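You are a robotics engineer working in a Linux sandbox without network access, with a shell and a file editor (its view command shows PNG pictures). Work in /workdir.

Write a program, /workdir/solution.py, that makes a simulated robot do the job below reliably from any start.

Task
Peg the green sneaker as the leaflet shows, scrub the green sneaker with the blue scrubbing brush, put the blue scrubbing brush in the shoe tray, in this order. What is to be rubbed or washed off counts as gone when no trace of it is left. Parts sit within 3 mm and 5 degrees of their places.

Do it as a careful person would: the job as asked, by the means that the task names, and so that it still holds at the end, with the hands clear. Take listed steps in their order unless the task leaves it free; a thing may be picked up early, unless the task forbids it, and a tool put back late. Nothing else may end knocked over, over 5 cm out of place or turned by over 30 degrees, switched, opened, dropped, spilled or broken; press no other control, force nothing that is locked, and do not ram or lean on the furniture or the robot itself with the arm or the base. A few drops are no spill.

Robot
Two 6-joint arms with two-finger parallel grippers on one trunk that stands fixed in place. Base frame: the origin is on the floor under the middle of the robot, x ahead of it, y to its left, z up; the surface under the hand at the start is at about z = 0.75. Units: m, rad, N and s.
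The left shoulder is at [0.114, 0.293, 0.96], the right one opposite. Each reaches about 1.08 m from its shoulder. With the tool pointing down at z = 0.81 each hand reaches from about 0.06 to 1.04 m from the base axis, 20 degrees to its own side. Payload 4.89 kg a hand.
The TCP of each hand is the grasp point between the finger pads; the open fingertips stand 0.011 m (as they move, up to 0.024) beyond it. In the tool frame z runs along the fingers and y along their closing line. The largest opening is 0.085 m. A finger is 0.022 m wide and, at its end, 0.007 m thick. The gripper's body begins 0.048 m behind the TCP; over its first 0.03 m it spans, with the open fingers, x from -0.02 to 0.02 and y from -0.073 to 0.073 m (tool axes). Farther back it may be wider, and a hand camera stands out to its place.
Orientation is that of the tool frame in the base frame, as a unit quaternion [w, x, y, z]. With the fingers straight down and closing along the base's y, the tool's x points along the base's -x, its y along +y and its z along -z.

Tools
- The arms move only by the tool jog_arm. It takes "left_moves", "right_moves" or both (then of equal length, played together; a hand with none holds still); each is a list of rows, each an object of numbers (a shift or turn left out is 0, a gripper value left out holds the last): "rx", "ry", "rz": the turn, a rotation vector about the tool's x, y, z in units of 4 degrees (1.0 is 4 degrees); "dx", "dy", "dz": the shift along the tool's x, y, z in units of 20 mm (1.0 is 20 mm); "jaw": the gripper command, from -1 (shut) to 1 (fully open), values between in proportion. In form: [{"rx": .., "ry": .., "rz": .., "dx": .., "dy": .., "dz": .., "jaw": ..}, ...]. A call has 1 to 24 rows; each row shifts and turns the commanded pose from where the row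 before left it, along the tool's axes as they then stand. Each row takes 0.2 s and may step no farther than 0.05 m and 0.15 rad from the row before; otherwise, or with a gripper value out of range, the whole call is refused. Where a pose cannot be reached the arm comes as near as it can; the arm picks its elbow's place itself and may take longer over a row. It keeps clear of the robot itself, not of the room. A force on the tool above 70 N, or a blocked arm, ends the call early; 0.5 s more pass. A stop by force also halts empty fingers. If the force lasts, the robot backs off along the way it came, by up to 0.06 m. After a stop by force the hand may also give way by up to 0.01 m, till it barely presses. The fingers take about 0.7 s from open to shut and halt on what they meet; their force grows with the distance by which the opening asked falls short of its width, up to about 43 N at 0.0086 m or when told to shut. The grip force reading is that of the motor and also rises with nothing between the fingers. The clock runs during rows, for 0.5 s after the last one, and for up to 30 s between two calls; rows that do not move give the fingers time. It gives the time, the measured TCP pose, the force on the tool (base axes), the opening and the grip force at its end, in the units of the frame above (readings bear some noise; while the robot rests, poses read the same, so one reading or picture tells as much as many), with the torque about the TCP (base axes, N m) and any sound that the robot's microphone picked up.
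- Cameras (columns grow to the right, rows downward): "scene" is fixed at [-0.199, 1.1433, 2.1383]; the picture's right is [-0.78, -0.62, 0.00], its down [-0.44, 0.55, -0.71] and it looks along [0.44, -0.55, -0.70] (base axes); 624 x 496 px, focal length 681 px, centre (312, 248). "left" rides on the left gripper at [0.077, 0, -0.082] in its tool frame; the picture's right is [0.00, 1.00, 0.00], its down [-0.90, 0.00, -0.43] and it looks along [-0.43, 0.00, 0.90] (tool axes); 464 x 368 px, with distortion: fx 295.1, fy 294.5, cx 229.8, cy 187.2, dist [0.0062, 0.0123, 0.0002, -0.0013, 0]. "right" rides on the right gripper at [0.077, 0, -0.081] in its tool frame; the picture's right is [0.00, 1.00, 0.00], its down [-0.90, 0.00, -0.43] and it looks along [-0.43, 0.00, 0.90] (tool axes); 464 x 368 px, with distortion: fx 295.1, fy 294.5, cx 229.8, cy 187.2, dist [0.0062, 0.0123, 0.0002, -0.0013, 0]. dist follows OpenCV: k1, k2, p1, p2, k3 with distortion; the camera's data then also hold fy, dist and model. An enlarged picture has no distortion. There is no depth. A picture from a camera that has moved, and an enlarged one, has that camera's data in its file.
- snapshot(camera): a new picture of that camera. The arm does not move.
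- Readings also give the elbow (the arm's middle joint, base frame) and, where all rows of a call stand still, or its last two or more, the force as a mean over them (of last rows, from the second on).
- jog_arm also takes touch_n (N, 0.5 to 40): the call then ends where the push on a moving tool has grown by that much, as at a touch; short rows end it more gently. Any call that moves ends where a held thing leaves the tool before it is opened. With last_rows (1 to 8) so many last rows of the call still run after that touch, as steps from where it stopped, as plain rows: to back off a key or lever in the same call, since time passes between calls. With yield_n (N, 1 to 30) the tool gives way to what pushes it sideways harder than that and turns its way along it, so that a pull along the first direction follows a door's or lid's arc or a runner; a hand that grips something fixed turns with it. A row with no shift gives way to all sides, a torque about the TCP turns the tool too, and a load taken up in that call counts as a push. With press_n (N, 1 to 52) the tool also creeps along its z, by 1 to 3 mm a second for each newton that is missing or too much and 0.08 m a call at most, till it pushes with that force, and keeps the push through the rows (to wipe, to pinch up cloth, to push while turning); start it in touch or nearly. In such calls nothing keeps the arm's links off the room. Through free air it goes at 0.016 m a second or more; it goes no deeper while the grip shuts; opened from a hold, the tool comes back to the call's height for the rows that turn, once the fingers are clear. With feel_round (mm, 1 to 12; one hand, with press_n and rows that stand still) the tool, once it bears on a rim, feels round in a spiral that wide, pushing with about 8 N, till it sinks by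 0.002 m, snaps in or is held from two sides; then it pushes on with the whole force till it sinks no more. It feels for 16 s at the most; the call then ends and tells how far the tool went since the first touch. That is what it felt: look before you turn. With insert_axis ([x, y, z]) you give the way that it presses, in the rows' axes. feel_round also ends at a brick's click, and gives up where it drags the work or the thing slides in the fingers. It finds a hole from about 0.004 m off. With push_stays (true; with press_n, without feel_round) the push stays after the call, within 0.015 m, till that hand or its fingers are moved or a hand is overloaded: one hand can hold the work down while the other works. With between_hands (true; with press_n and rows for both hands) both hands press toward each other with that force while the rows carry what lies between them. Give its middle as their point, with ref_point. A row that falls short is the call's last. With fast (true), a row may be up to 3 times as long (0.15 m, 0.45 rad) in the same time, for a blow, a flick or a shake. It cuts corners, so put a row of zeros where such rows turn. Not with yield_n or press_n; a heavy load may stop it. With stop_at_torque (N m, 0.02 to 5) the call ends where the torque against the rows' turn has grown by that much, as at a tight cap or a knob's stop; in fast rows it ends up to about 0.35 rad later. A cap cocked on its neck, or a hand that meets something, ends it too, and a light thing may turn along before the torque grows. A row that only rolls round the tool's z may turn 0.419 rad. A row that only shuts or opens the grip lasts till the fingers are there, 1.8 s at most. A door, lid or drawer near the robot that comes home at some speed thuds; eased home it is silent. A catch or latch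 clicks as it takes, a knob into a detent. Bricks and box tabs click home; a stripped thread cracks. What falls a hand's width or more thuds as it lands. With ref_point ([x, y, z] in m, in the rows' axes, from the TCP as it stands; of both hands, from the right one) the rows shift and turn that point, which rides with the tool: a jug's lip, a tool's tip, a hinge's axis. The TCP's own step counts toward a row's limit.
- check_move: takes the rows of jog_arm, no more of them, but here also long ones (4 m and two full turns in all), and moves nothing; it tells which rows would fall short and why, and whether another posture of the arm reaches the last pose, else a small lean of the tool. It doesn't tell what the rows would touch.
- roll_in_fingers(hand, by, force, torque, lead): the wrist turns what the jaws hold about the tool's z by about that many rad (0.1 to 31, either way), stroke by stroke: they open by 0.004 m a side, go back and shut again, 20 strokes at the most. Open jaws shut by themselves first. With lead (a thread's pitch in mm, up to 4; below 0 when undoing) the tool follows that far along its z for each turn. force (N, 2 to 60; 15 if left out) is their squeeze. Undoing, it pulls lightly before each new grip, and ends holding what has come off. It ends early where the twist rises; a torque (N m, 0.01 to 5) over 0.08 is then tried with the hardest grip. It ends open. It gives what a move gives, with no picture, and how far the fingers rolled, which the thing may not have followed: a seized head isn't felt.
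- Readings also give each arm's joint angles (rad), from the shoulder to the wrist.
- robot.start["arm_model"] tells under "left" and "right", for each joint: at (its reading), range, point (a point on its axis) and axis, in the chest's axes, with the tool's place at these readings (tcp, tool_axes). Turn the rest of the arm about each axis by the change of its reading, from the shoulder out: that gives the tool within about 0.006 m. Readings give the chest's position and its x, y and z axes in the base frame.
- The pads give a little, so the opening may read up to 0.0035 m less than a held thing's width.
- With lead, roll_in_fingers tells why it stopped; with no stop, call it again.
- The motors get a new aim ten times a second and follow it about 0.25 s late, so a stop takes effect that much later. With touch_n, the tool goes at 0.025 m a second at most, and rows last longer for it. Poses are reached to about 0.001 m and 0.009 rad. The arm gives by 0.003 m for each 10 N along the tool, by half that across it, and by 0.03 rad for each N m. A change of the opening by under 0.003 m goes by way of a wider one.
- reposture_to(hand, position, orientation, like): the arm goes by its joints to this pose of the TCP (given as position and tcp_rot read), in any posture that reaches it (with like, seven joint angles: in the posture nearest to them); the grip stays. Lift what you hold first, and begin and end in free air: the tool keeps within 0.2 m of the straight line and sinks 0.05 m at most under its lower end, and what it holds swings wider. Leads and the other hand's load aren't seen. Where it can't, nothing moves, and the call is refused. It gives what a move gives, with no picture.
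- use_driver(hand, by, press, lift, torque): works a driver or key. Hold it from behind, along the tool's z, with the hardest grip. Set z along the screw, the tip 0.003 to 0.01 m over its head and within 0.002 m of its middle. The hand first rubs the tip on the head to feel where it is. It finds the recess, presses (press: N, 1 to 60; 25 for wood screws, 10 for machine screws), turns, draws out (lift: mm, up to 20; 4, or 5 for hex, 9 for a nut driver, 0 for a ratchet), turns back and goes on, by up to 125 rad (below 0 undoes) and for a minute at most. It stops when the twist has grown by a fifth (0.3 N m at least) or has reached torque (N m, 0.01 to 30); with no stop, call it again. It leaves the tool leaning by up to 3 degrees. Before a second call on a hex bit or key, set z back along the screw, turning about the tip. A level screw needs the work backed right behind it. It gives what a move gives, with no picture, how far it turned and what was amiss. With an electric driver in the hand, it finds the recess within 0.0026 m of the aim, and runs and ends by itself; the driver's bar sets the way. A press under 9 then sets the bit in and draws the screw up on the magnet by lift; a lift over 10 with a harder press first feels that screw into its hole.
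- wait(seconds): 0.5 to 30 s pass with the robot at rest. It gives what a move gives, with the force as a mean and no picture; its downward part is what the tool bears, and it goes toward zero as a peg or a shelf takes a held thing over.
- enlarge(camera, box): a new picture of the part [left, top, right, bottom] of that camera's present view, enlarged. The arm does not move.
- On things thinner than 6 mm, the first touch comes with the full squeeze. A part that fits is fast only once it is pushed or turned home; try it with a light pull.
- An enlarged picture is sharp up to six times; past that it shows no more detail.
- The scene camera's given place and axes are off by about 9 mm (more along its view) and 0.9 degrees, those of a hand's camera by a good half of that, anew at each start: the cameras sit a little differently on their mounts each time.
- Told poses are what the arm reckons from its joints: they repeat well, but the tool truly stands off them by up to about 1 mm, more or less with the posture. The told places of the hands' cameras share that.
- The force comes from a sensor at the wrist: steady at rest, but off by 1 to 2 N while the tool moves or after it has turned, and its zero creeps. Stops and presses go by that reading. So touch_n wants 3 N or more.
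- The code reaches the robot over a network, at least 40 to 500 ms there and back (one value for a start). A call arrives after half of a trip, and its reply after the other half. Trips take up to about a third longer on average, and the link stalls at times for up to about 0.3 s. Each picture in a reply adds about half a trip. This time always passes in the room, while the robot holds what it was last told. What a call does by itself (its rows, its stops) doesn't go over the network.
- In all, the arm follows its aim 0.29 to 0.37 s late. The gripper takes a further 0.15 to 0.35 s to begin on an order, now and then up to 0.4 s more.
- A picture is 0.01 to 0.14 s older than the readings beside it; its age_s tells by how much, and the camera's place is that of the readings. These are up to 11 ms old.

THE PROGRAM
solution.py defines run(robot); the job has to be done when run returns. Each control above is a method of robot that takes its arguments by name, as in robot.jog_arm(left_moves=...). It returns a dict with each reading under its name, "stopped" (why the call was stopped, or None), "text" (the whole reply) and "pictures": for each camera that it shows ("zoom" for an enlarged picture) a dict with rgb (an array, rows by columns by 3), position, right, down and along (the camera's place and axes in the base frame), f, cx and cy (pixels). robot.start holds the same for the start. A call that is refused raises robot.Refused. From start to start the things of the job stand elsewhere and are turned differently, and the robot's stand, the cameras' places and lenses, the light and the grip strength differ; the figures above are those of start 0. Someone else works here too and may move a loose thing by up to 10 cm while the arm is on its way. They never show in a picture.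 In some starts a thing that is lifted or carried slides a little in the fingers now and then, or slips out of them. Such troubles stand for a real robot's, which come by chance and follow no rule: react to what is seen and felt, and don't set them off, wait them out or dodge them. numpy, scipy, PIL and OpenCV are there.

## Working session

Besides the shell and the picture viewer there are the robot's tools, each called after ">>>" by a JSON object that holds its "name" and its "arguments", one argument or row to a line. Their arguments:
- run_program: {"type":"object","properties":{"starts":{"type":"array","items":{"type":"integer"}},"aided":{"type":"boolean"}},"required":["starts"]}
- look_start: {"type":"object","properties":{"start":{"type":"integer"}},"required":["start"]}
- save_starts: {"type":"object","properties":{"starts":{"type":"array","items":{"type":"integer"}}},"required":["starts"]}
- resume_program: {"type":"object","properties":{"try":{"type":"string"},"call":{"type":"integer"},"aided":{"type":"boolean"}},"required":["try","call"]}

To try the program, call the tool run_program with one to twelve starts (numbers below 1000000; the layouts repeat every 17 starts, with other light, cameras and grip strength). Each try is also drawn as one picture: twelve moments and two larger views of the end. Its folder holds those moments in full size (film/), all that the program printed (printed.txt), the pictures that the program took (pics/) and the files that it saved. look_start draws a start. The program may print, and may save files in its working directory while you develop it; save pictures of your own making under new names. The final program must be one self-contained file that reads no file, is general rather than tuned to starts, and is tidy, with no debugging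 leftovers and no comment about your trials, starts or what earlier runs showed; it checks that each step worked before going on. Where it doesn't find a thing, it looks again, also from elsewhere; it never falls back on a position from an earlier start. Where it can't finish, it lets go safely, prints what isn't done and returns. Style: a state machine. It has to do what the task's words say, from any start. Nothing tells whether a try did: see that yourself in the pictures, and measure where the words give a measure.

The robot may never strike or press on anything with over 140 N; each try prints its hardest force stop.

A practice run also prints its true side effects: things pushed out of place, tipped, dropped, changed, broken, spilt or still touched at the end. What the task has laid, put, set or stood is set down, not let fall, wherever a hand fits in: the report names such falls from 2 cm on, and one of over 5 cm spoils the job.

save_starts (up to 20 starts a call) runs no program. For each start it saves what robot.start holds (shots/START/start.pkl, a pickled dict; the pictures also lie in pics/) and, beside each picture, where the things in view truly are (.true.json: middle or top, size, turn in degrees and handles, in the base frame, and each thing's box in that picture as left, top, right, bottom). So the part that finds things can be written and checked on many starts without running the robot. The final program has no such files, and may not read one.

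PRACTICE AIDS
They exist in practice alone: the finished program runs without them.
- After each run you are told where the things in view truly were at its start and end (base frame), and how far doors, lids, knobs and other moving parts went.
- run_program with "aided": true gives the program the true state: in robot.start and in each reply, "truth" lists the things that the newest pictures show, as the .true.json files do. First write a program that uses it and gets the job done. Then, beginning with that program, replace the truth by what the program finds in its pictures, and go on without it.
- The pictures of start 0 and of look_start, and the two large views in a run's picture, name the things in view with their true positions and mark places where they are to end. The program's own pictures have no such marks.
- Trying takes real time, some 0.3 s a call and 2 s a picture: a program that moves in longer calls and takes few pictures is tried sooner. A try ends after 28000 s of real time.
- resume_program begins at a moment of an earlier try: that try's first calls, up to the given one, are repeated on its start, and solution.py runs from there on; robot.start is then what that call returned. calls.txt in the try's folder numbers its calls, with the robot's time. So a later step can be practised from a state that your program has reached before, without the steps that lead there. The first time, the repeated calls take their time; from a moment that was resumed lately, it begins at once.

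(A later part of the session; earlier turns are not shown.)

View /workdir/pics/m1.png

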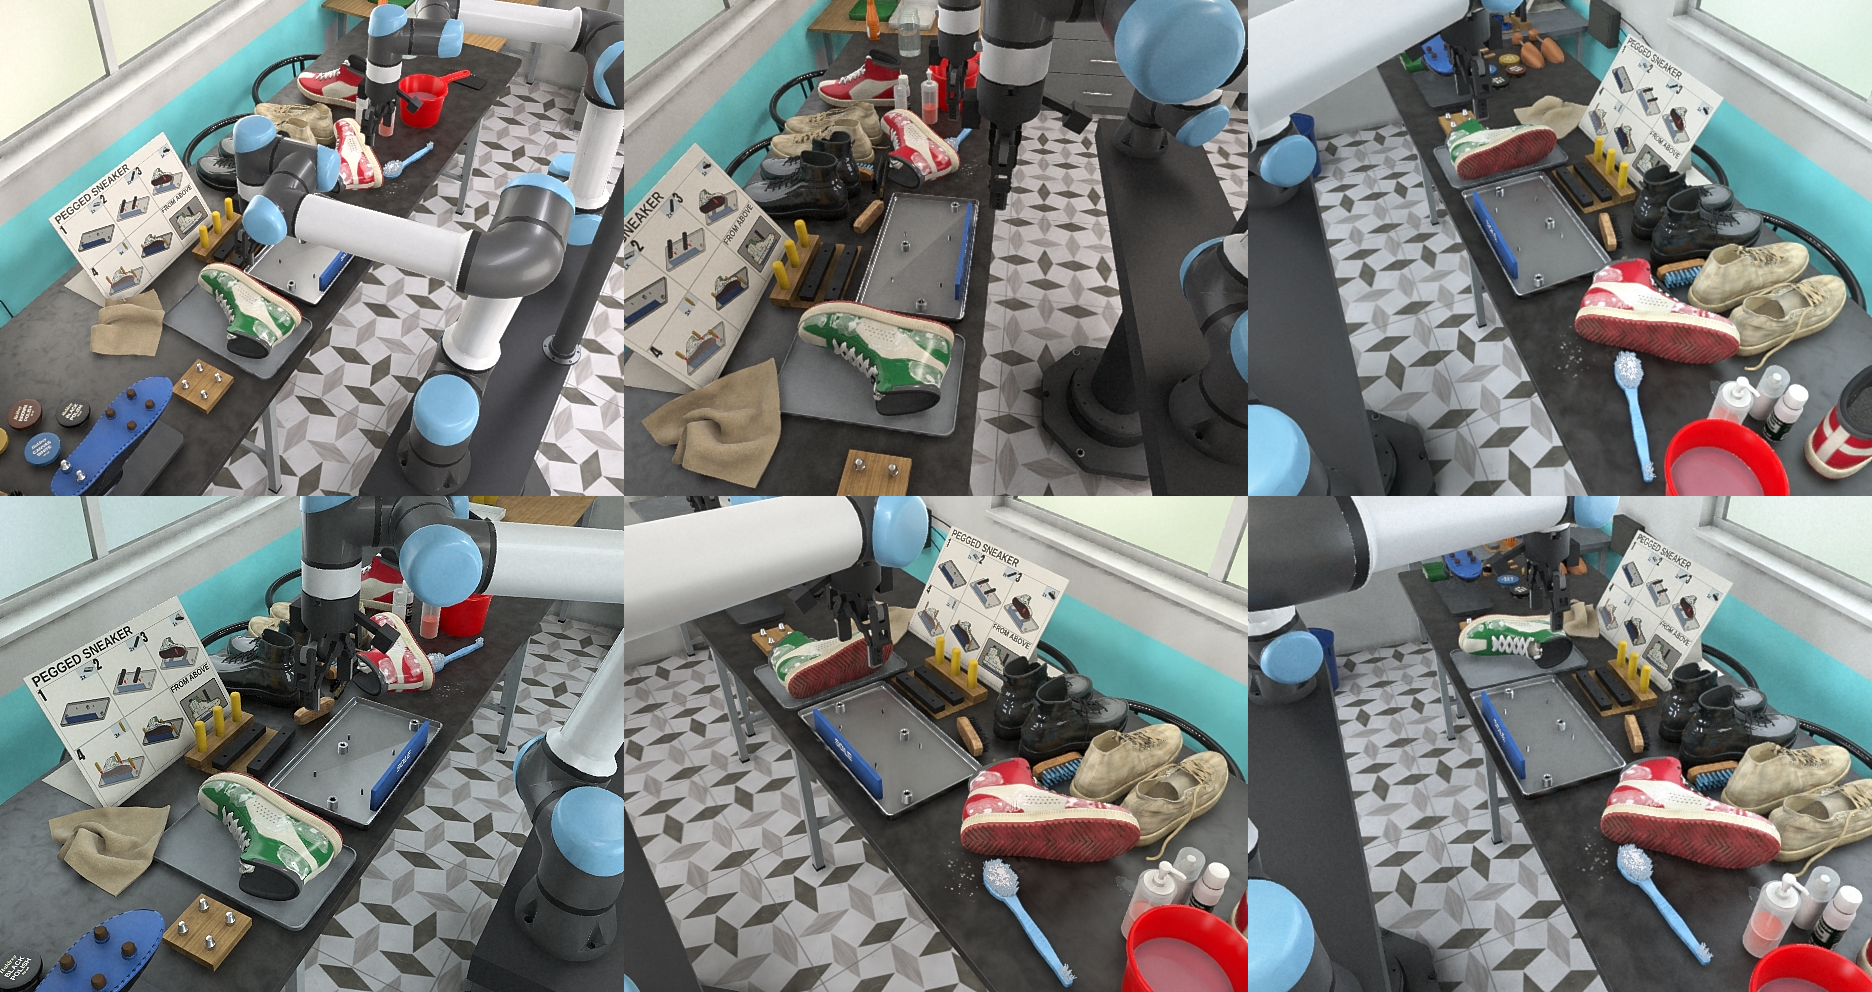

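View /workdir/pics/m2.png

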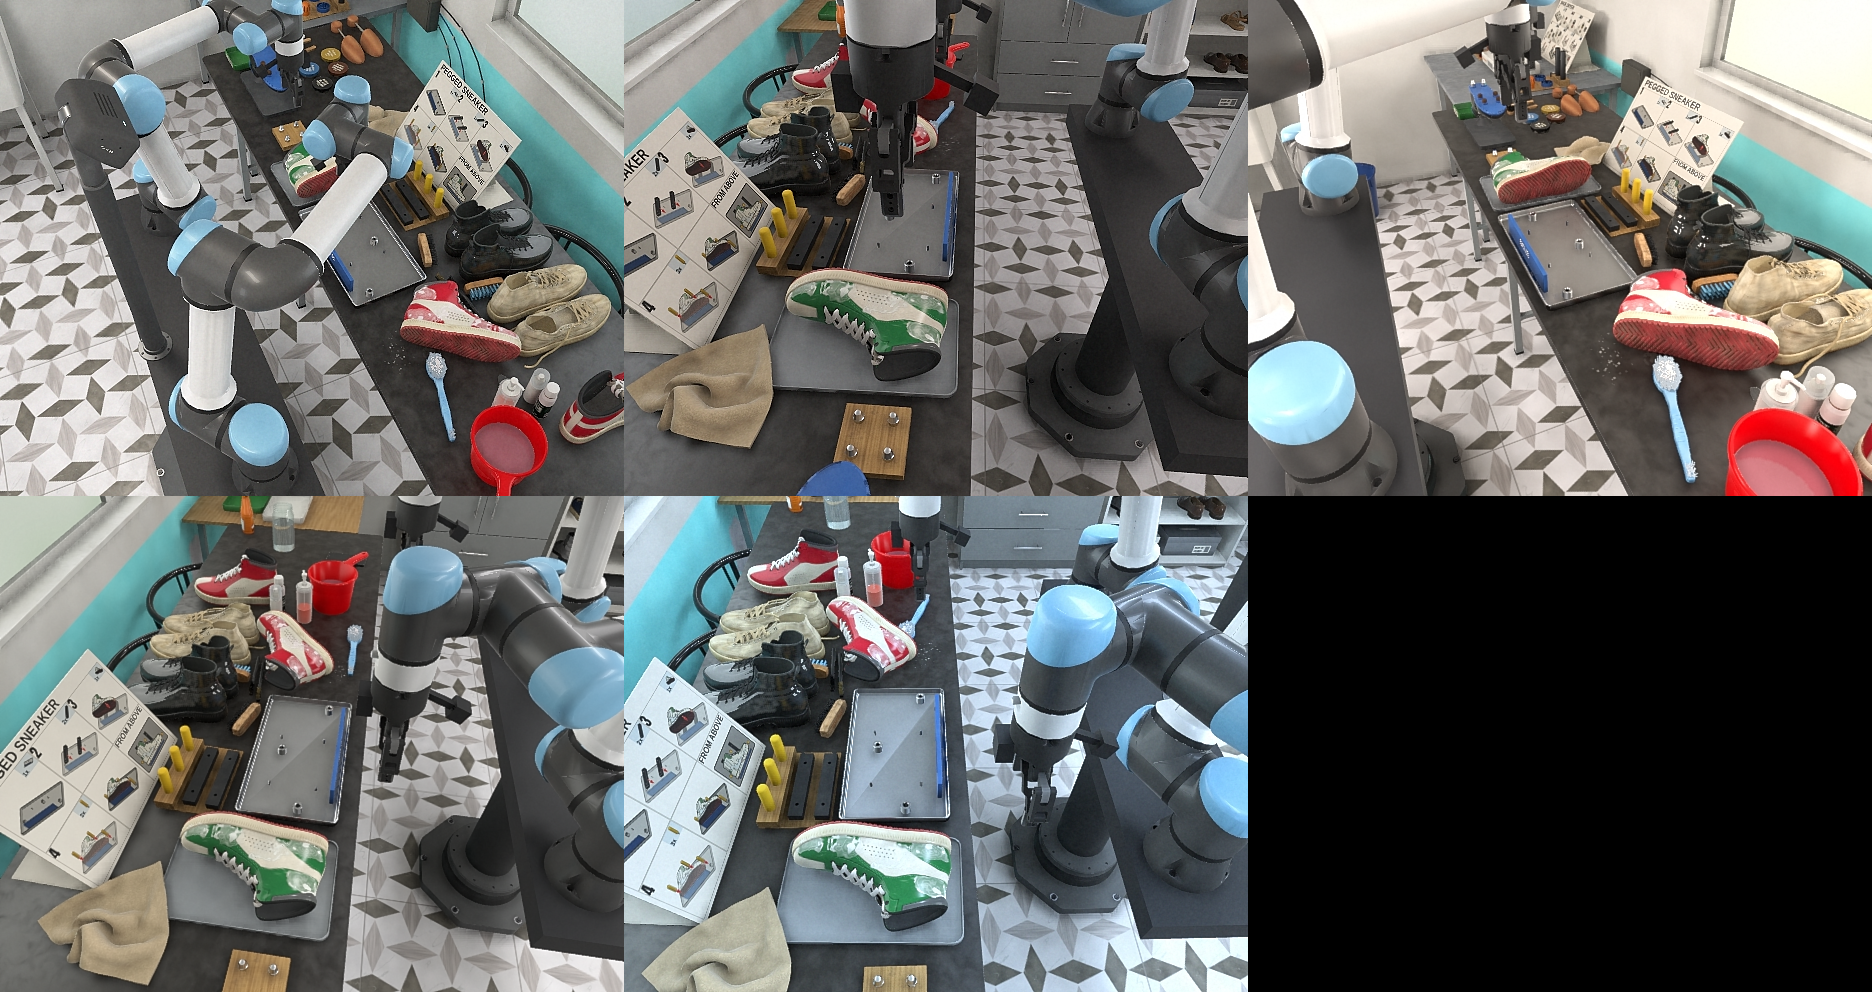

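```bash
mkdir -p /workdir/dev; cd /workdir; cat > dev/xlib.py <<'EOF'
import numpy as np, cv2, pickle, json
from scipy.spatial.transform import Rotation as Rot

def qmat(q): return Rot.from_quat([q[1],q[2],q[3],q[0]]).as_matrix()
def down(yaw=0., pitch=0.):
    R0=np.diag([-1.,1.,-1.])
    return Rot.from_euler('z',yaw,degrees=True).as_matrix()@Rot.from_euler('y',-pitch,degrees=True).as_matrix()@R0

class X:
    def __init__(s,robot):
        s.r=robot; s.last=robot.start; s.n=0
    def pose(s,h):
        return np.array(s.last[h+'_position']), qmat(s.last[h+'_tcp_rot'])
    def rows(s,p0,R0,p,R,step=0.045,ang=0.14,jaw=None):
        rv=Rot.from_matrix(R0.T@R).as_rotvec()
        n=max(1,int(np.ceil(max(np.linalg.norm(p-p0)/step,np.linalg.norm(rv)/ang))))
        out=[]
        for i in range(n):
            Ri=R0@Rot.from_rotvec(rv*i/n).as_matrix()
            d=Ri.T@(p-p0)/n/0.02; r=np.degrees(rv/n)/4
            row=dict(dx=float(d[0]),dy=float(d[1]),dz=float(d[2]),rx=float(r[0]),ry=float(r[1]),rz=float(r[2]))
            if jaw is not None: row['jaw']=jaw
            out.append(row)
        return out
    def jog(s,h,rows,**kw):
        for i in range(0,len(rows),24):
            s.last=s.r.jog_arm(**{h+'_moves':rows[i:i+24]},**kw)
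            if s.last['stopped']: print('STOP',s.last['stopped']); break
        return s.last
    def go(s,h,p,R=None,step=0.045,ang=0.14,jaw=None,**kw):
        p0,R0=s.pose(h); p=np.array(p,float)
        if R is None: R=R0
        s.jog(h,s.rows(p0,R0,p,R,step,ang,jaw),**kw)
        p1,R1=s.pose(h)
        print('go',h,p.round(4),'err',((p1-p)*1000).round(1),np.degrees(Rot.from_matrix(R1@R.T).as_rotvec()).round(2),'F',s.last[h+'_contact_force'],'M',s.last[h+'_moment'],'gap',s.last[h+'_finger_gap'],s.last[h+'_grip_force'],'t',s.last['t'],list(s.last.get('pictures',{})))
        return s.last
    def save(s,name,pic):
        cv2.imwrite(name+'.png',pic['rgb'][...,::-1])
        d=dict(pic); d['reading']={k:v for k,v in s.last.items() if k not in('pictures',)}
        pickle.dump(d,open(name+'.pkl','wb'))
    def snap(s,cam,name):
        r=s.r.snapshot(camera=cam); s.save(name,r['pictures'][cam]); return r['pictures'][cam]
    def zoom(s,cam,box,name):
        r=s.r.enlarge(camera=cam,box=[int(b) for b in box]); s.save(name,r['pictures']['zoom']); return r['pictures']['zoom']
def truth(r):
    T={}
    t=r.get('truth')
    if isinstance(t,dict): t=t.get('things',t)
    for x in t: T.setdefault(x['name'],[]).append(x)
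    return T
EOF
cat > dev/e1.py <<'EOF'
def run(robot):
    x=X(robot)
    print(robot.start.get('truth'))
    r=x.go('left',[0.72,0.42,1.08],down(0,35))
    print(r['text'])
    x.snap('left','leaf')
    z=x.zoom('left',[60,0,400,300],'leafz')
    print({k:v for k,v in z.items() if k!='rgb'},z['rgb'].shape)
    x.zoom('scene',[60,130,240,300],'leafs')
    x.go('left',[0.55,0.45,1.08],down(0,-10))
    x.snap('left','shoe')
    x.go('right',[0.58,0.115,1.0],down(0,-20))
    x.snap('right','cradle')
    x.go('right',[0.78,0.2,0.98],down(0,-20))
    x.snap('right','rack')
    x.go('right',[0.55,-0.39,0.98],down(0,-20))
    x.snap('right','brush')
EOF
cat dev/xlib.py dev/e1.py > solution.py
```

```text
(no output)
```

>>> {"name": "run_program", "arguments": {
  "starts": [0],
  "aided": true
}}

```text
start 0: the program ran to its end; ended at 13 s after 12 calls; force stops 0; side effects: none; picture: runs/003_start0/film.png
truly, at the start (base frame, m): scrubbing cradle middle [0.615, 0.115, 0.779], turned -90.0 degrees; rest bar middle [0.789, 0.208, 0.763], turned 5.0 degrees; rest bar middle [0.842, 0.213, 0.763], turned 5.0 degrees; holding peg middle [0.888, 0.283, 0.802], turned -85.0 degrees; holding peg middle [0.894, 0.218, 0.802], turned -85.0 degrees; holding peg middle [0.9, 0.153, 0.802], turned -85.0 degrees; green sneaker middle [0.66, 0.446, 0.804], turned 0.0 degrees; blue scrubbing brush middle [0.575, -0.393, 0.765], turned -106.0 degrees; new stud middle [0.578, 0.623, 0.776], turned -90.0 degrees; shoe tray middle [0.66, 0.445, 0.756], turned -90.0 degrees; new stud middle [0.632, 0.623, 0.776], turned -90.0 degrees; worn stud middle [0.593, 0.813, 0.91], turned -90.0 degrees; new stud middle [0.578, 0.677, 0.776], turned -90.0 degrees
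truly, at the end (base frame, m): scrubbing cradle middle [0.615, 0.115, 0.779], turned -90.0 degrees; rest bar middle [0.789, 0.208, 0.763], turned 5.0 degrees; rest bar middle [0.842, 0.213, 0.763], turned 5.0 degrees; holding peg middle [0.888, 0.283, 0.802], turned -85.0 degrees; holding peg middle [0.894, 0.218, 0.802], turned -85.0 degrees; holding peg middle [0.9, 0.153, 0.802], turned -85.0 degrees; green sneaker middle [0.66, 0.446, 0.804], turned 0.0 degrees; blue scrubbing brush middle [0.575, -0.393, 0.765], turned -106.0 degrees; soap pump middle [0.699, -0.498, 0.912], slid to -0.0 (shut 0.0, open 0.01); pump top middle [0.698, -0.494, 0.823], turned -90.0 degrees; soap pump bottle middle [0.698, -0.494, 0.813], turned -90.0 degrees; right red sneaker middle [0.735, -0.246, 0.801], turned -41.0 degrees; clear spray cap middle [0.792, -0.489, 0.848], turned -90.0 degrees; white spray cap middle [0.789, -0.532, 0.867], turned -102.0 degrees; red water dipper middle [0.586, -0.669, 0.812], turned -121.0 degrees; white cleaner spray middle [0.792, -0.489, 0.798], turned -90.0 degrees
truly, parts that move: soap pump slides from 0 (shut) to 10 (open) mm: -0 at the start, -0 to -0 on the way, -0 at the end
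ze': [0.235, 0.049, 0.03], 'yaw': -106.0, 'tilt': 0, 'foot_top_z': [0.75, 0.78]}, {'name': 'new stud', 'centre': [0.578, 0.623, 0.776], 'size': [0.018, 0.018, 0.026], 'yaw': -90.0, 'tilt': 0, 'foot_top_z': [0.763, 0.789]}, {'name': 'shoe tray', 'centre': [0.66, 0.445, 0.756], 'size': [0.21, 0.34, 0.012], 'yaw': -90.0, 'tilt': 0, 'foot_top_z': [0.75, 0.762]}, {'name': 'new stud', 'centre': [0.632, 0.623, 0.776], 'size': [0.018, 0.018, 0.026], 'yaw': -90.0, 'tilt': 0, 'foot_top_z': [0.763, 0.789]}, {'name': 'worn stud', 'centre': [0.593, 0.813, 0.91], 'size': [0.018, 0.018, 0.017], 'yaw': -90.0, 'tilt': 0, 'foot_top_z': [0.902, 0.918]}, {'name': 'new stud', 'centre': [0.578, 0.677, 0.776], 'size': [0.018, 0.018, 0.026], 'yaw': -90.0, 'tilt': 0, 'foot_top_z': [0.763, 0.789]}]
go left [0.72 0.42 1.08] err [-0.1 -0.2 -0.5] [0.07 0.34 0.14] F [-0.5, -0.3, -1.1] M [0.04, -0.15, 0.05] gap 0.0851 0.1 t 2.0 []
t: 2.0
left_position: [0.7199, 0.4198, 1.0795]
left_tcp_rot: [0.298, -0.001, 0.955, 0.001]
left_contact_force: [-0.5, -0.3, -1.1]
left_moment: [0.04, -0.15, 0.05]
left_finger_gap: 0.0851
left_grip_force: 0.1
left_joint angles: [-0.258, 0.147, 0.0, 1.836, 2.574, 1.428, -0.213]
left_elbow: [0.122, 0.429, 1.3799]
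right_position: [0.4719, -0.0506, 1.1252]
right_tcp_rot: [0.0, 0.0, 1.0, 0.0]
right_contact_force: [-0.2, 0.0, -0.1]
right_moment: [-0.01, -0.04, 0.0]
right_finger_gap: 0.0851
right_grip_force: 0.0
right_joint angles: [0.487, 0.105, 0.0, 1.504, 1.611, 1.571, 0.487]
right_elbow: [0.096, -0.393, 1.3831]
left joints allow a turn about the tool's z of: [2.793, -3.142]
chest position: [0.0002, 0.0002, 0.96]
chest axes: [[1.0, -0.0001, 0.0], [0.0001, 1.0, -0.0001], [0.0, 0.0001, 1.0]]
{'position': array([0.6099, 0.4194, 1.1039]), 'right': array([-2.9e-03,  1.0e+00,  1.0e-04]), 'down': array([0.4963, 0.0013, 0.8681]), 'along': array([ 0.8681,  0.0026, -0.4963]), 'f': 368.1, 'cx': 231.2, 'cy': 233.0, 'age_s': 0.033} (374, 464, 3)
go left [0.55 0.45 1.08] err [-0.2  0.8 -0.4] [-0.23 -0.6   0.02] F [0.6, 0.1, 0.2] M [-0.01, 0.1, -0.02] gap 0.0851 0.1 t 4.5 []
go right [0.58  0.115 1.   ] err [-0.6  0.5  0. ] [-0.21  0.04  0.15] F [-0.6, 0.5, 0.3] M [-0.1, -0.16, 0.04] gap 0.0851 0.2 t 6.6 []
go right [0.78 0.2  0.98] err [-137.2  -58.9   13.6] [ 0.13 -0.42  0.09] F [-0.7, 0.2, -0.3] M [-0.08, -0.14, 0.04] gap 0.0851 0.1 t 8.3 []
go right [ 0.55 -0.39  0.98] err [-1.1  0.9 -0.6] [ 0.23  0.04 -0.04] F [-0.4, 0.8, 0.5] M [-0.17, -0.14, 0.04] gap 0.0851 0.1 t 12.7 []
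```

```bash
cd /workdir; ls runs/003_start0 runs/003_start0/*/; cat runs/003_start0/calls.txt | cut -c1-300
cat > dev/mont.py <<'EOF'
import sys,cv2,numpy as np
# usage: mont.py out cols scale files...
out=sys.argv[1]; cols=int(sys.argv[2]); sc=float(sys.argv[3]); ims=[]
for f in sys.argv[4:]:
    rot=f.endswith('@'); im=cv2.imread(f.rstrip('@'))
    if im is None: print('missing',f); continue
    if rot: im=im[::-1,::-1]
    ims.append(cv2.resize(im,None,fx=sc,fy=sc,interpolation=cv2.INTER_CUBIC if sc>1 else cv2.INTER_AREA))
h=max(i.shape[0] for i in ims); w=max(i.shape[1] for i in ims); rows=-(-len(ims)//cols)
M=np.zeros((rows*h,cols*w,3),np.uint8)
for k,i in enumerate(ims): M[k//cols*h:k//cols*h+i.shape[0],k%cols*w:k%cols*w+i.shape[1]]=i
cv2.imwrite(out,M)
EOF
cd runs/003_start0; python3 ../../dev/mont.py ../../pics/a.png 2 2 leaf.png@ leafz.png@ leafs.png shoe.png@;  python3 ../../dev/mont.py ../../pics/b.png 2 2 cradle.png@ rack.png@ brush.png@
```

```text
runs/003_start0:
brush.pkl
brush.png
calls.txt
cradle.pkl
cradle.png
film
film.png
leaf.pkl
leaf.png
leafs.pkl
leafs.png
leafz.pkl
leafz.png
pics
printed.txt
rack.pkl
rack.png
shoe.pkl
shoe.png
solution.py

runs/003_start0/film/:
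00_0s.png
01_0s.png
02_7s.png
03_7s.png
04_7s.png
05_7s.png
06_13s.png
07_13s.png
08_13s.png
09_13s.png
10_13s.png
11_13s.png

runs/003_start0/pics/:
000_left.json
000_left.png
000_right.json
000_right.png
000_scene.json
000_scene.png
002_left.json
002_left.png
003_zoom.json
003_zoom.png
004_zoom.json
004_zoom.png
006_left.json
006_left.png
009_right.json
009_right.png
011_right.json
011_right.png
014_right.json
014_right.png
1 2.0 s jog_arm
2 2.1 s snapshot
3 2.3 s enlarge
4 2.5 s enlarge
5 4.5 s jog_arm
6 4.6 s snapshot
7 6.6 s jog_arm
8 6.7 s snapshot
9 8.3 s jog_arm
10 8.4 s snapshot
11 12.7 s jog_arm
12 12.8 s snapshot
```

View /workdir/pics/a.png

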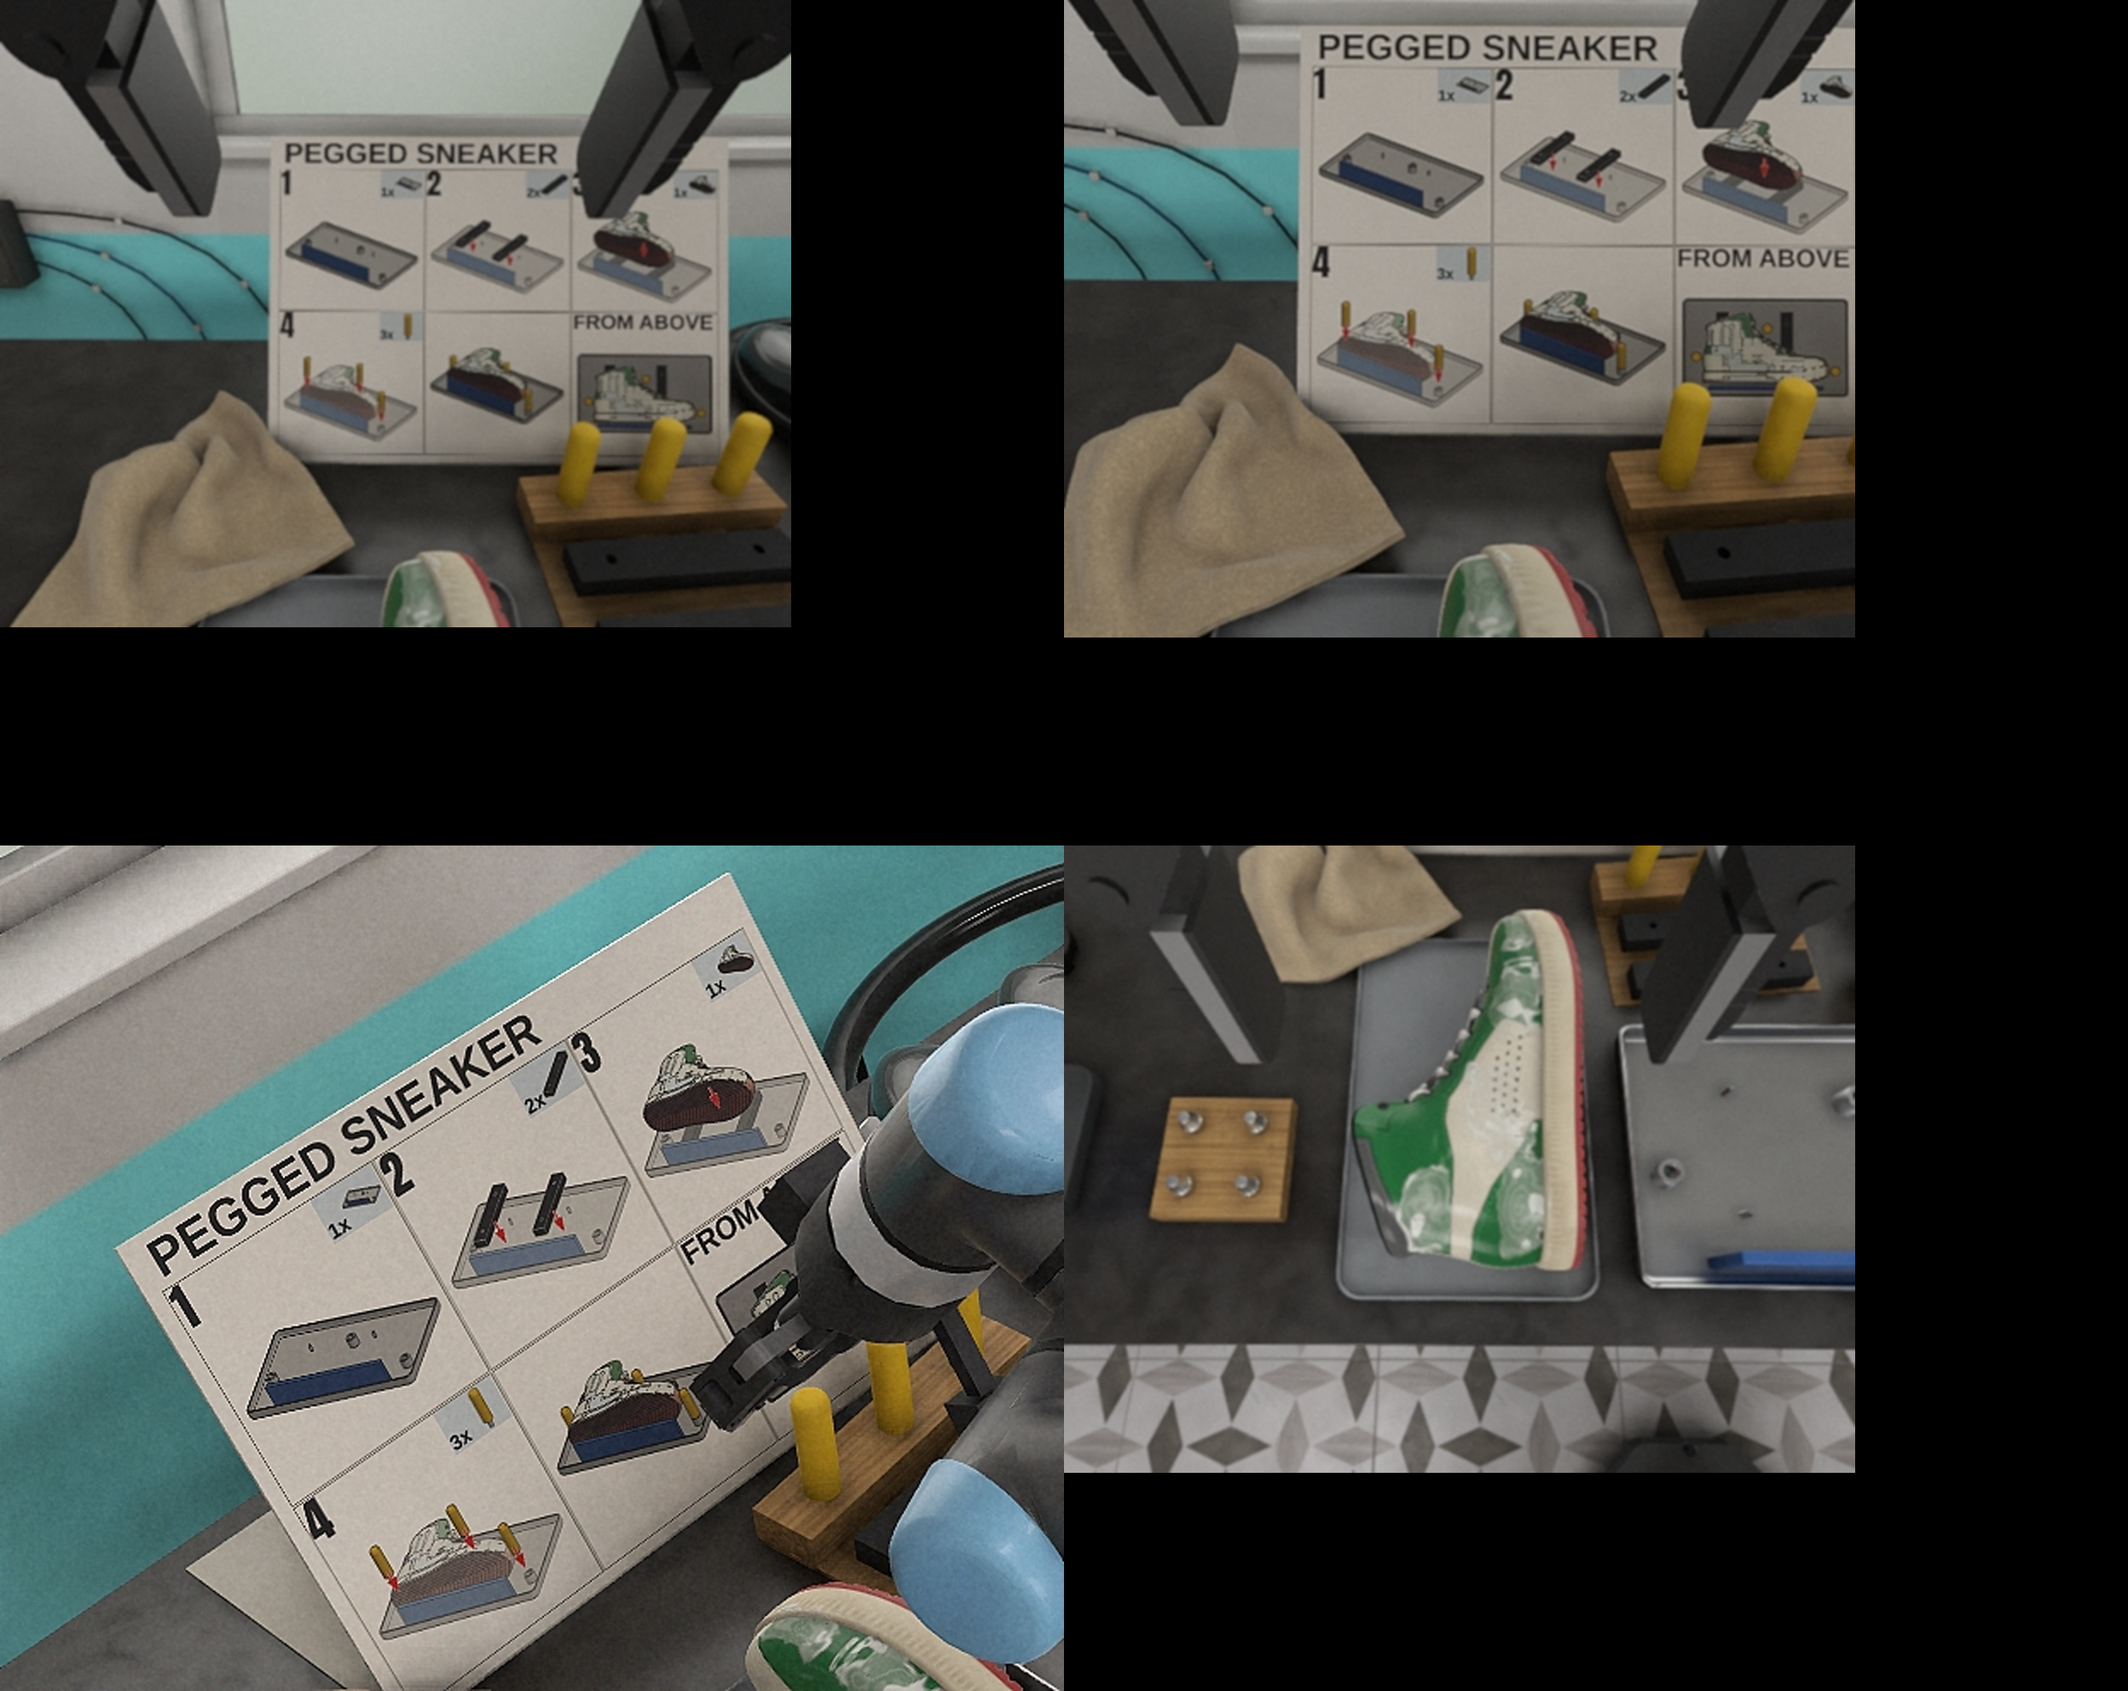

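View /workdir/pics/b.png

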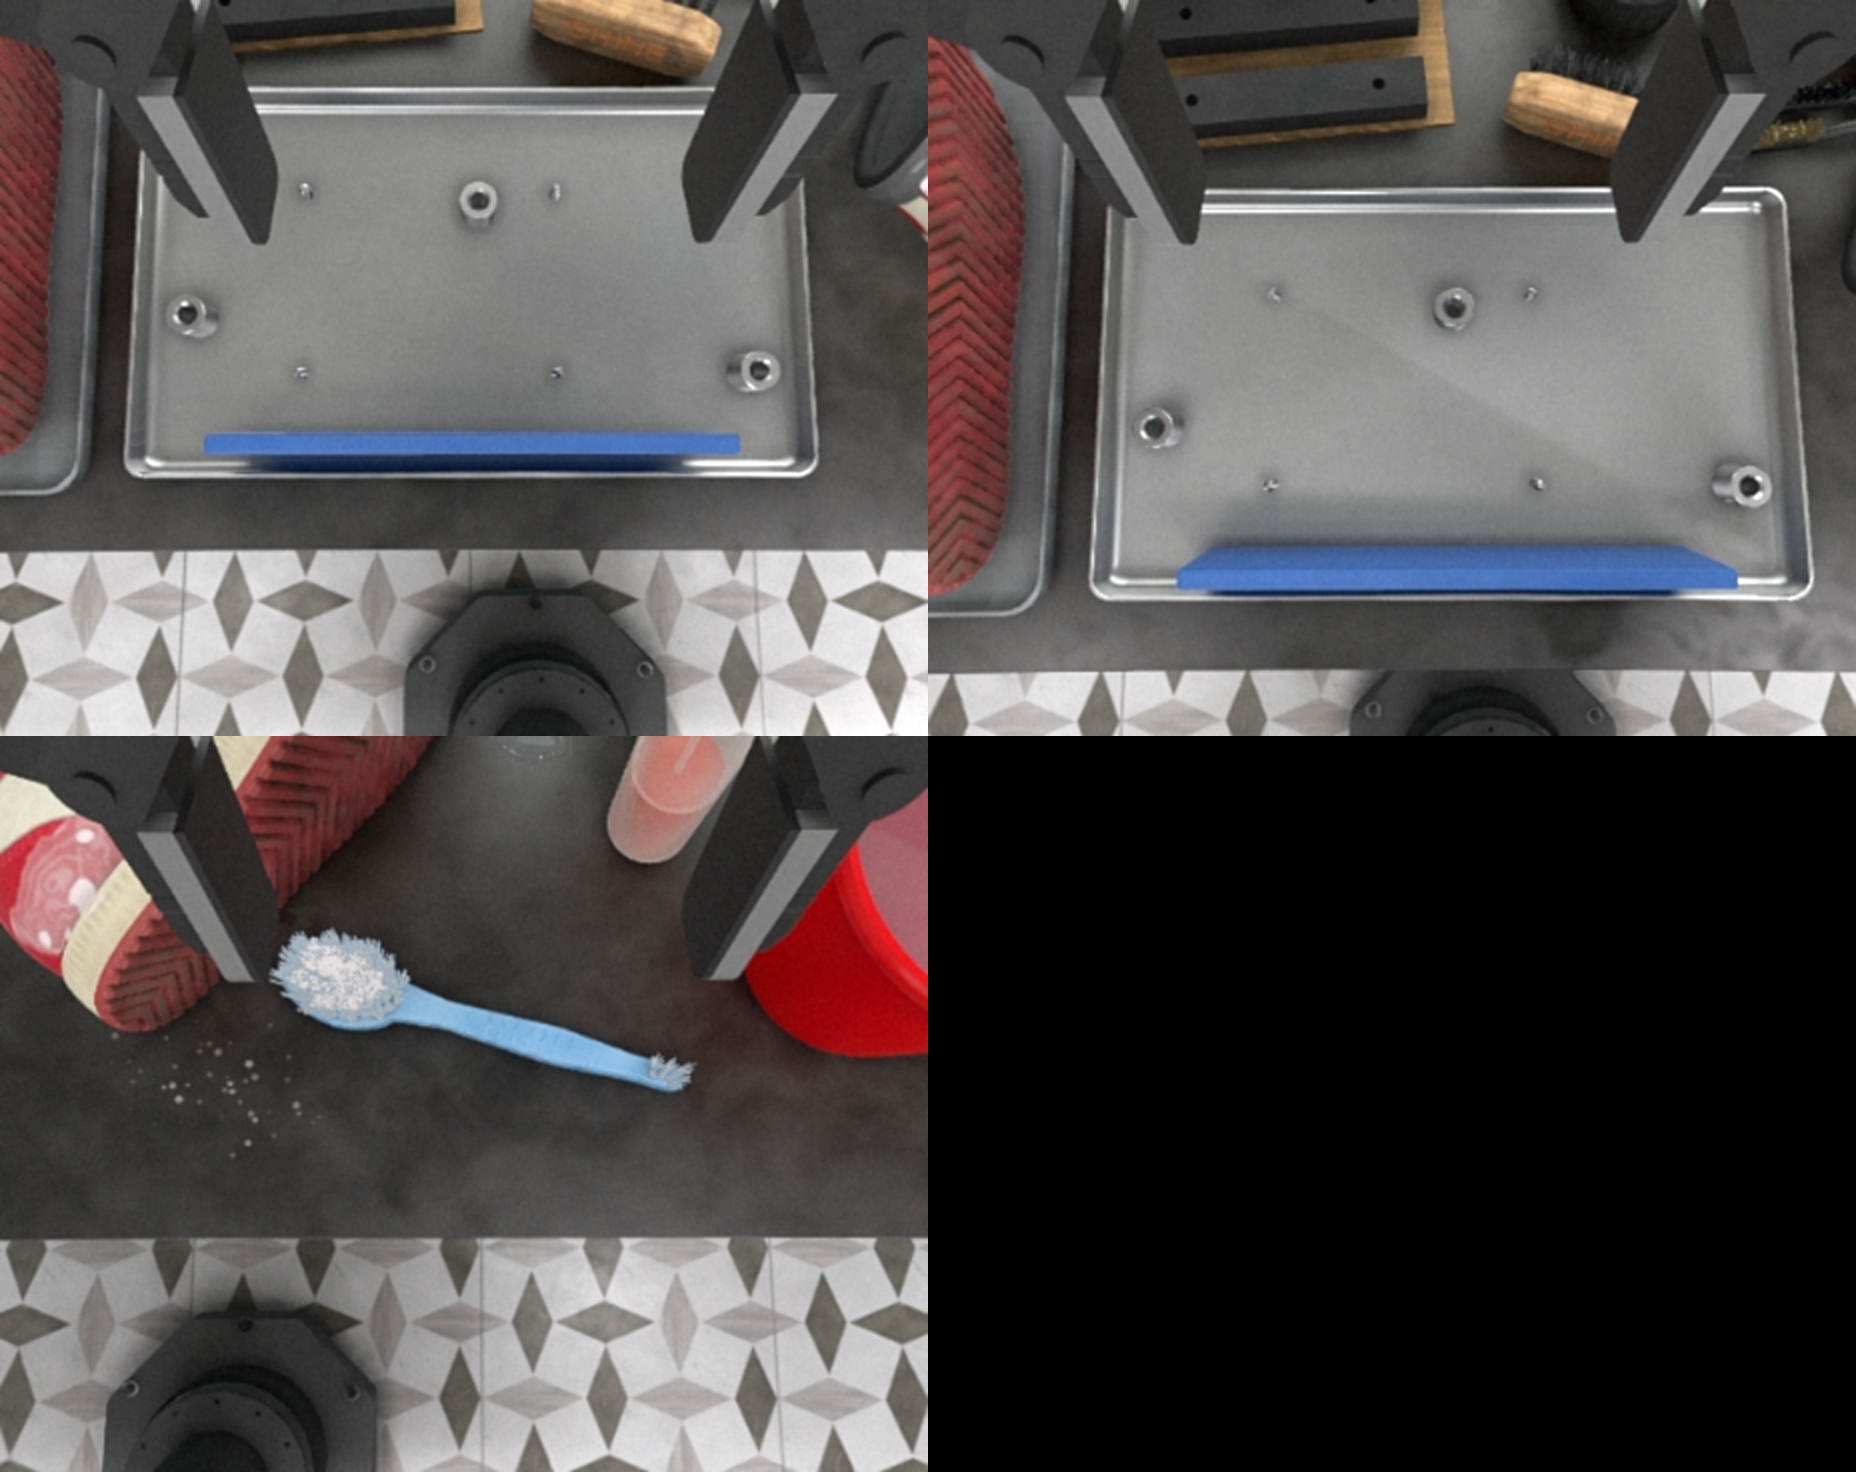

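```bash
cd /workdir; cat >> dev/xlib.py <<'EOF'
def proj(pic,P):
    d=np.array(P,float)-pic['position']; z=d@pic['along']
    return np.stack([pic['cx']+pic['f']*(d@pic['right'])/z, pic['cy']+pic.get('fy',pic['f'])*(d@pic['down'])/z],-1)
def boxat(pic,P,w,h=None):
    u,v=proj(pic,P); h=h or w*368/464
    H,W=pic['rgb'].shape[:2]
    u=np.clip(u,w/2,W-w/2); v=np.clip(v,h/2,H-h/2)
    return [u-w/2,v-h/2,u+w/2,v+h/2]
EOF
cat > dev/e1.py <<'EOF'
def run(robot):
    x=X(robot)
    r=x.go('left',[0.80,0.36,1.06],down(0,20))
    p=x.snap('left','leaf')
    r=x.go('left',[0.72,0.42,1.08],down(0,35))
    x.zoom('left',[35,105,135,185],'l6')
    x.zoom('left',[120,105,220,185],'l5')
    x.zoom('left',[205,105,305,185],'l4')
    x.zoom('left',[35,185,135,265],'l3')
    x.zoom('left',[120,185,220,265],'l2')
    x.go('left',[0.64,0.45,1.02],down(0,-20))
    p=x.snap('left','shoe')
    x.zoom('left',boxat(p,[0.57,0.44,0.84],200),'shoe_h')
    x.zoom('left',boxat(p,[0.72,0.42,0.84],200),'shoe_t')
    x.go('left',[0.75,0.21,0.98],down(0,0))
    p=x.snap('left','rack')
    x.zoom('left',boxat(p,[0.83,0.21,0.77],240),'rackz')
    x.go('right',[0.55,-0.39,0.92],down(0,-10))
    p=x.snap('right','brush')
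    x.go('right',[0.46,-0.39,0.85],down(0,30))
    p=x.snap('right','brush2')
EOF
cat dev/xlib.py dev/e1.py > solution.py
```

```text
(no output)
```

>>> {"name": "run_program", "arguments": {
  "starts": [0]
}}

```text
start 0: the program ran to its end; ended at 14 s after 19 calls; force stops 0; side effects: none; picture: runs/004_start0/film.png
truly, at the start (base frame, m): scrubbing cradle middle [0.615, 0.115, 0.779], turned -90.0 degrees; rest bar middle [0.789, 0.208, 0.763], turned 5.0 degrees; rest bar middle [0.842, 0.213, 0.763], turned 5.0 degrees; holding peg middle [0.888, 0.283, 0.802], turned -85.0 degrees; holding peg middle [0.894, 0.218, 0.802], turned -85.0 degrees; holding peg middle [0.9, 0.153, 0.802], turned -85.0 degrees; green sneaker middle [0.66, 0.446, 0.804], turned 0.0 degrees; blue scrubbing brush middle [0.575, -0.393, 0.765], turned -106.0 degrees; new stud middle [0.578, 0.623, 0.776], turned -90.0 degrees; shoe tray middle [0.66, 0.445, 0.756], turned -90.0 degrees; new stud middle [0.632, 0.623, 0.776], turned -90.0 degrees; worn stud middle [0.593, 0.813, 0.91], turned -90.0 degrees; new stud middle [0.578, 0.677, 0.776], turned -90.0 degrees
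truly, at the end (base frame, m): scrubbing cradle middle [0.615, 0.115, 0.779], turned -90.0 degrees; rest bar middle [0.789, 0.208, 0.763], turned 5.0 degrees; rest bar middle [0.842, 0.213, 0.763], turned 5.0 degrees; holding peg middle [0.888, 0.283, 0.802], turned -85.0 degrees; holding peg middle [0.894, 0.218, 0.802], turned -85.0 degrees; holding peg middle [0.9, 0.153, 0.802], turned -85.0 degrees; green sneaker middle [0.66, 0.446, 0.804], turned 0.0 degrees; blue scrubbing brush middle [0.575, -0.393, 0.765], turned -106.0 degrees; peg board middle [0.843, 0.213, 0.763], turned -85.0 degrees; pump top middle [0.698, -0.494, 0.823], turned -90.0 degrees; soap pump bottle middle [0.698, -0.494, 0.813], turned -90.0 degrees; soap pump middle [0.699, -0.498, 0.912], slid to -0.0 (shut 0.0, open 0.01); right red sneaker middle [0.735, -0.246, 0.801], turned -41.0 degrees; black-bristled shoe brush middle [0.781, 0.02, 0.768], turned -108.0 degrees; red water dipper middle [0.586, -0.669, 0.812], turned -121.0 degrees; cradle leaflet middle [1.04, 0.33, 0.883], turned -90.0 degrees
truly, parts that move: soap pump slides from 0 (shut) to 10 (open) mm: -0 at the start, -0 to -0 on the way, -0 at the end
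go left [0.8  0.36 1.06] err [ 0.  -0.9  0. ] [0.21 0.19 0.15] F [-0.9, -0.4, -0.5] M [0.05, -0.15, 0.02] gap 0.0851 0.1 t 2.3 []
go left [0.72 0.42 1.08] err [-0.5  0.8 -0.4] [-0.18 -0.17 -0.18] F [-1.0, -0.7, -0.7] M [0.09, -0.18, 0.1] gap 0.0851 0.1 t 3.9 []
go left [0.64 0.45 1.02] err [ 0.4 -0.1  0.7] [-0.02 -0.19 -0.11] F [0.5, 0.3, 0.7] M [-0.04, 0.05, -0.03] gap 0.0851 0.1 t 6.8 []
go left [0.75 0.21 0.98] err [ 0.5 -0.5 -0.8] [0.11 0.34 0.  ] F [-0.5, 0.0, -0.2] M [-0.01, -0.06, -0.01] gap 0.0851 0.1 t 9.1 []
go right [ 0.55 -0.39  0.92] err [-0.5  0.  -1.2] [ 0.35 -0.13  0.08] F [-0.4, 0.3, 0.3] M [-0.09, -0.08, 0.03] gap 0.0851 0.1 t 11.9 []
go right [ 0.46 -0.39  0.85] err [-0.3  0.3  1.1] [-0.25  0.2   0.05] F [0.5, -0.7, -0.5] M [0.13, 0.09, 0.03] gap 0.0851 0.1 t 13.8 []
```

```bash
cd /workdir/runs/004_start0; python3 ../../dev/mont.py ../../pics/a.png 3 1.1 l2.png@ l3.png@ l4.png@ l5.png@ l6.png@ shoe.png@;  python3 ../../dev/mont.py ../../pics/b.png 3 1.25 shoe_h.png@ shoe_t.png@ rack.png@ rackz.png@ brush.png@ brush2.png@
```

```text
(no output)
```

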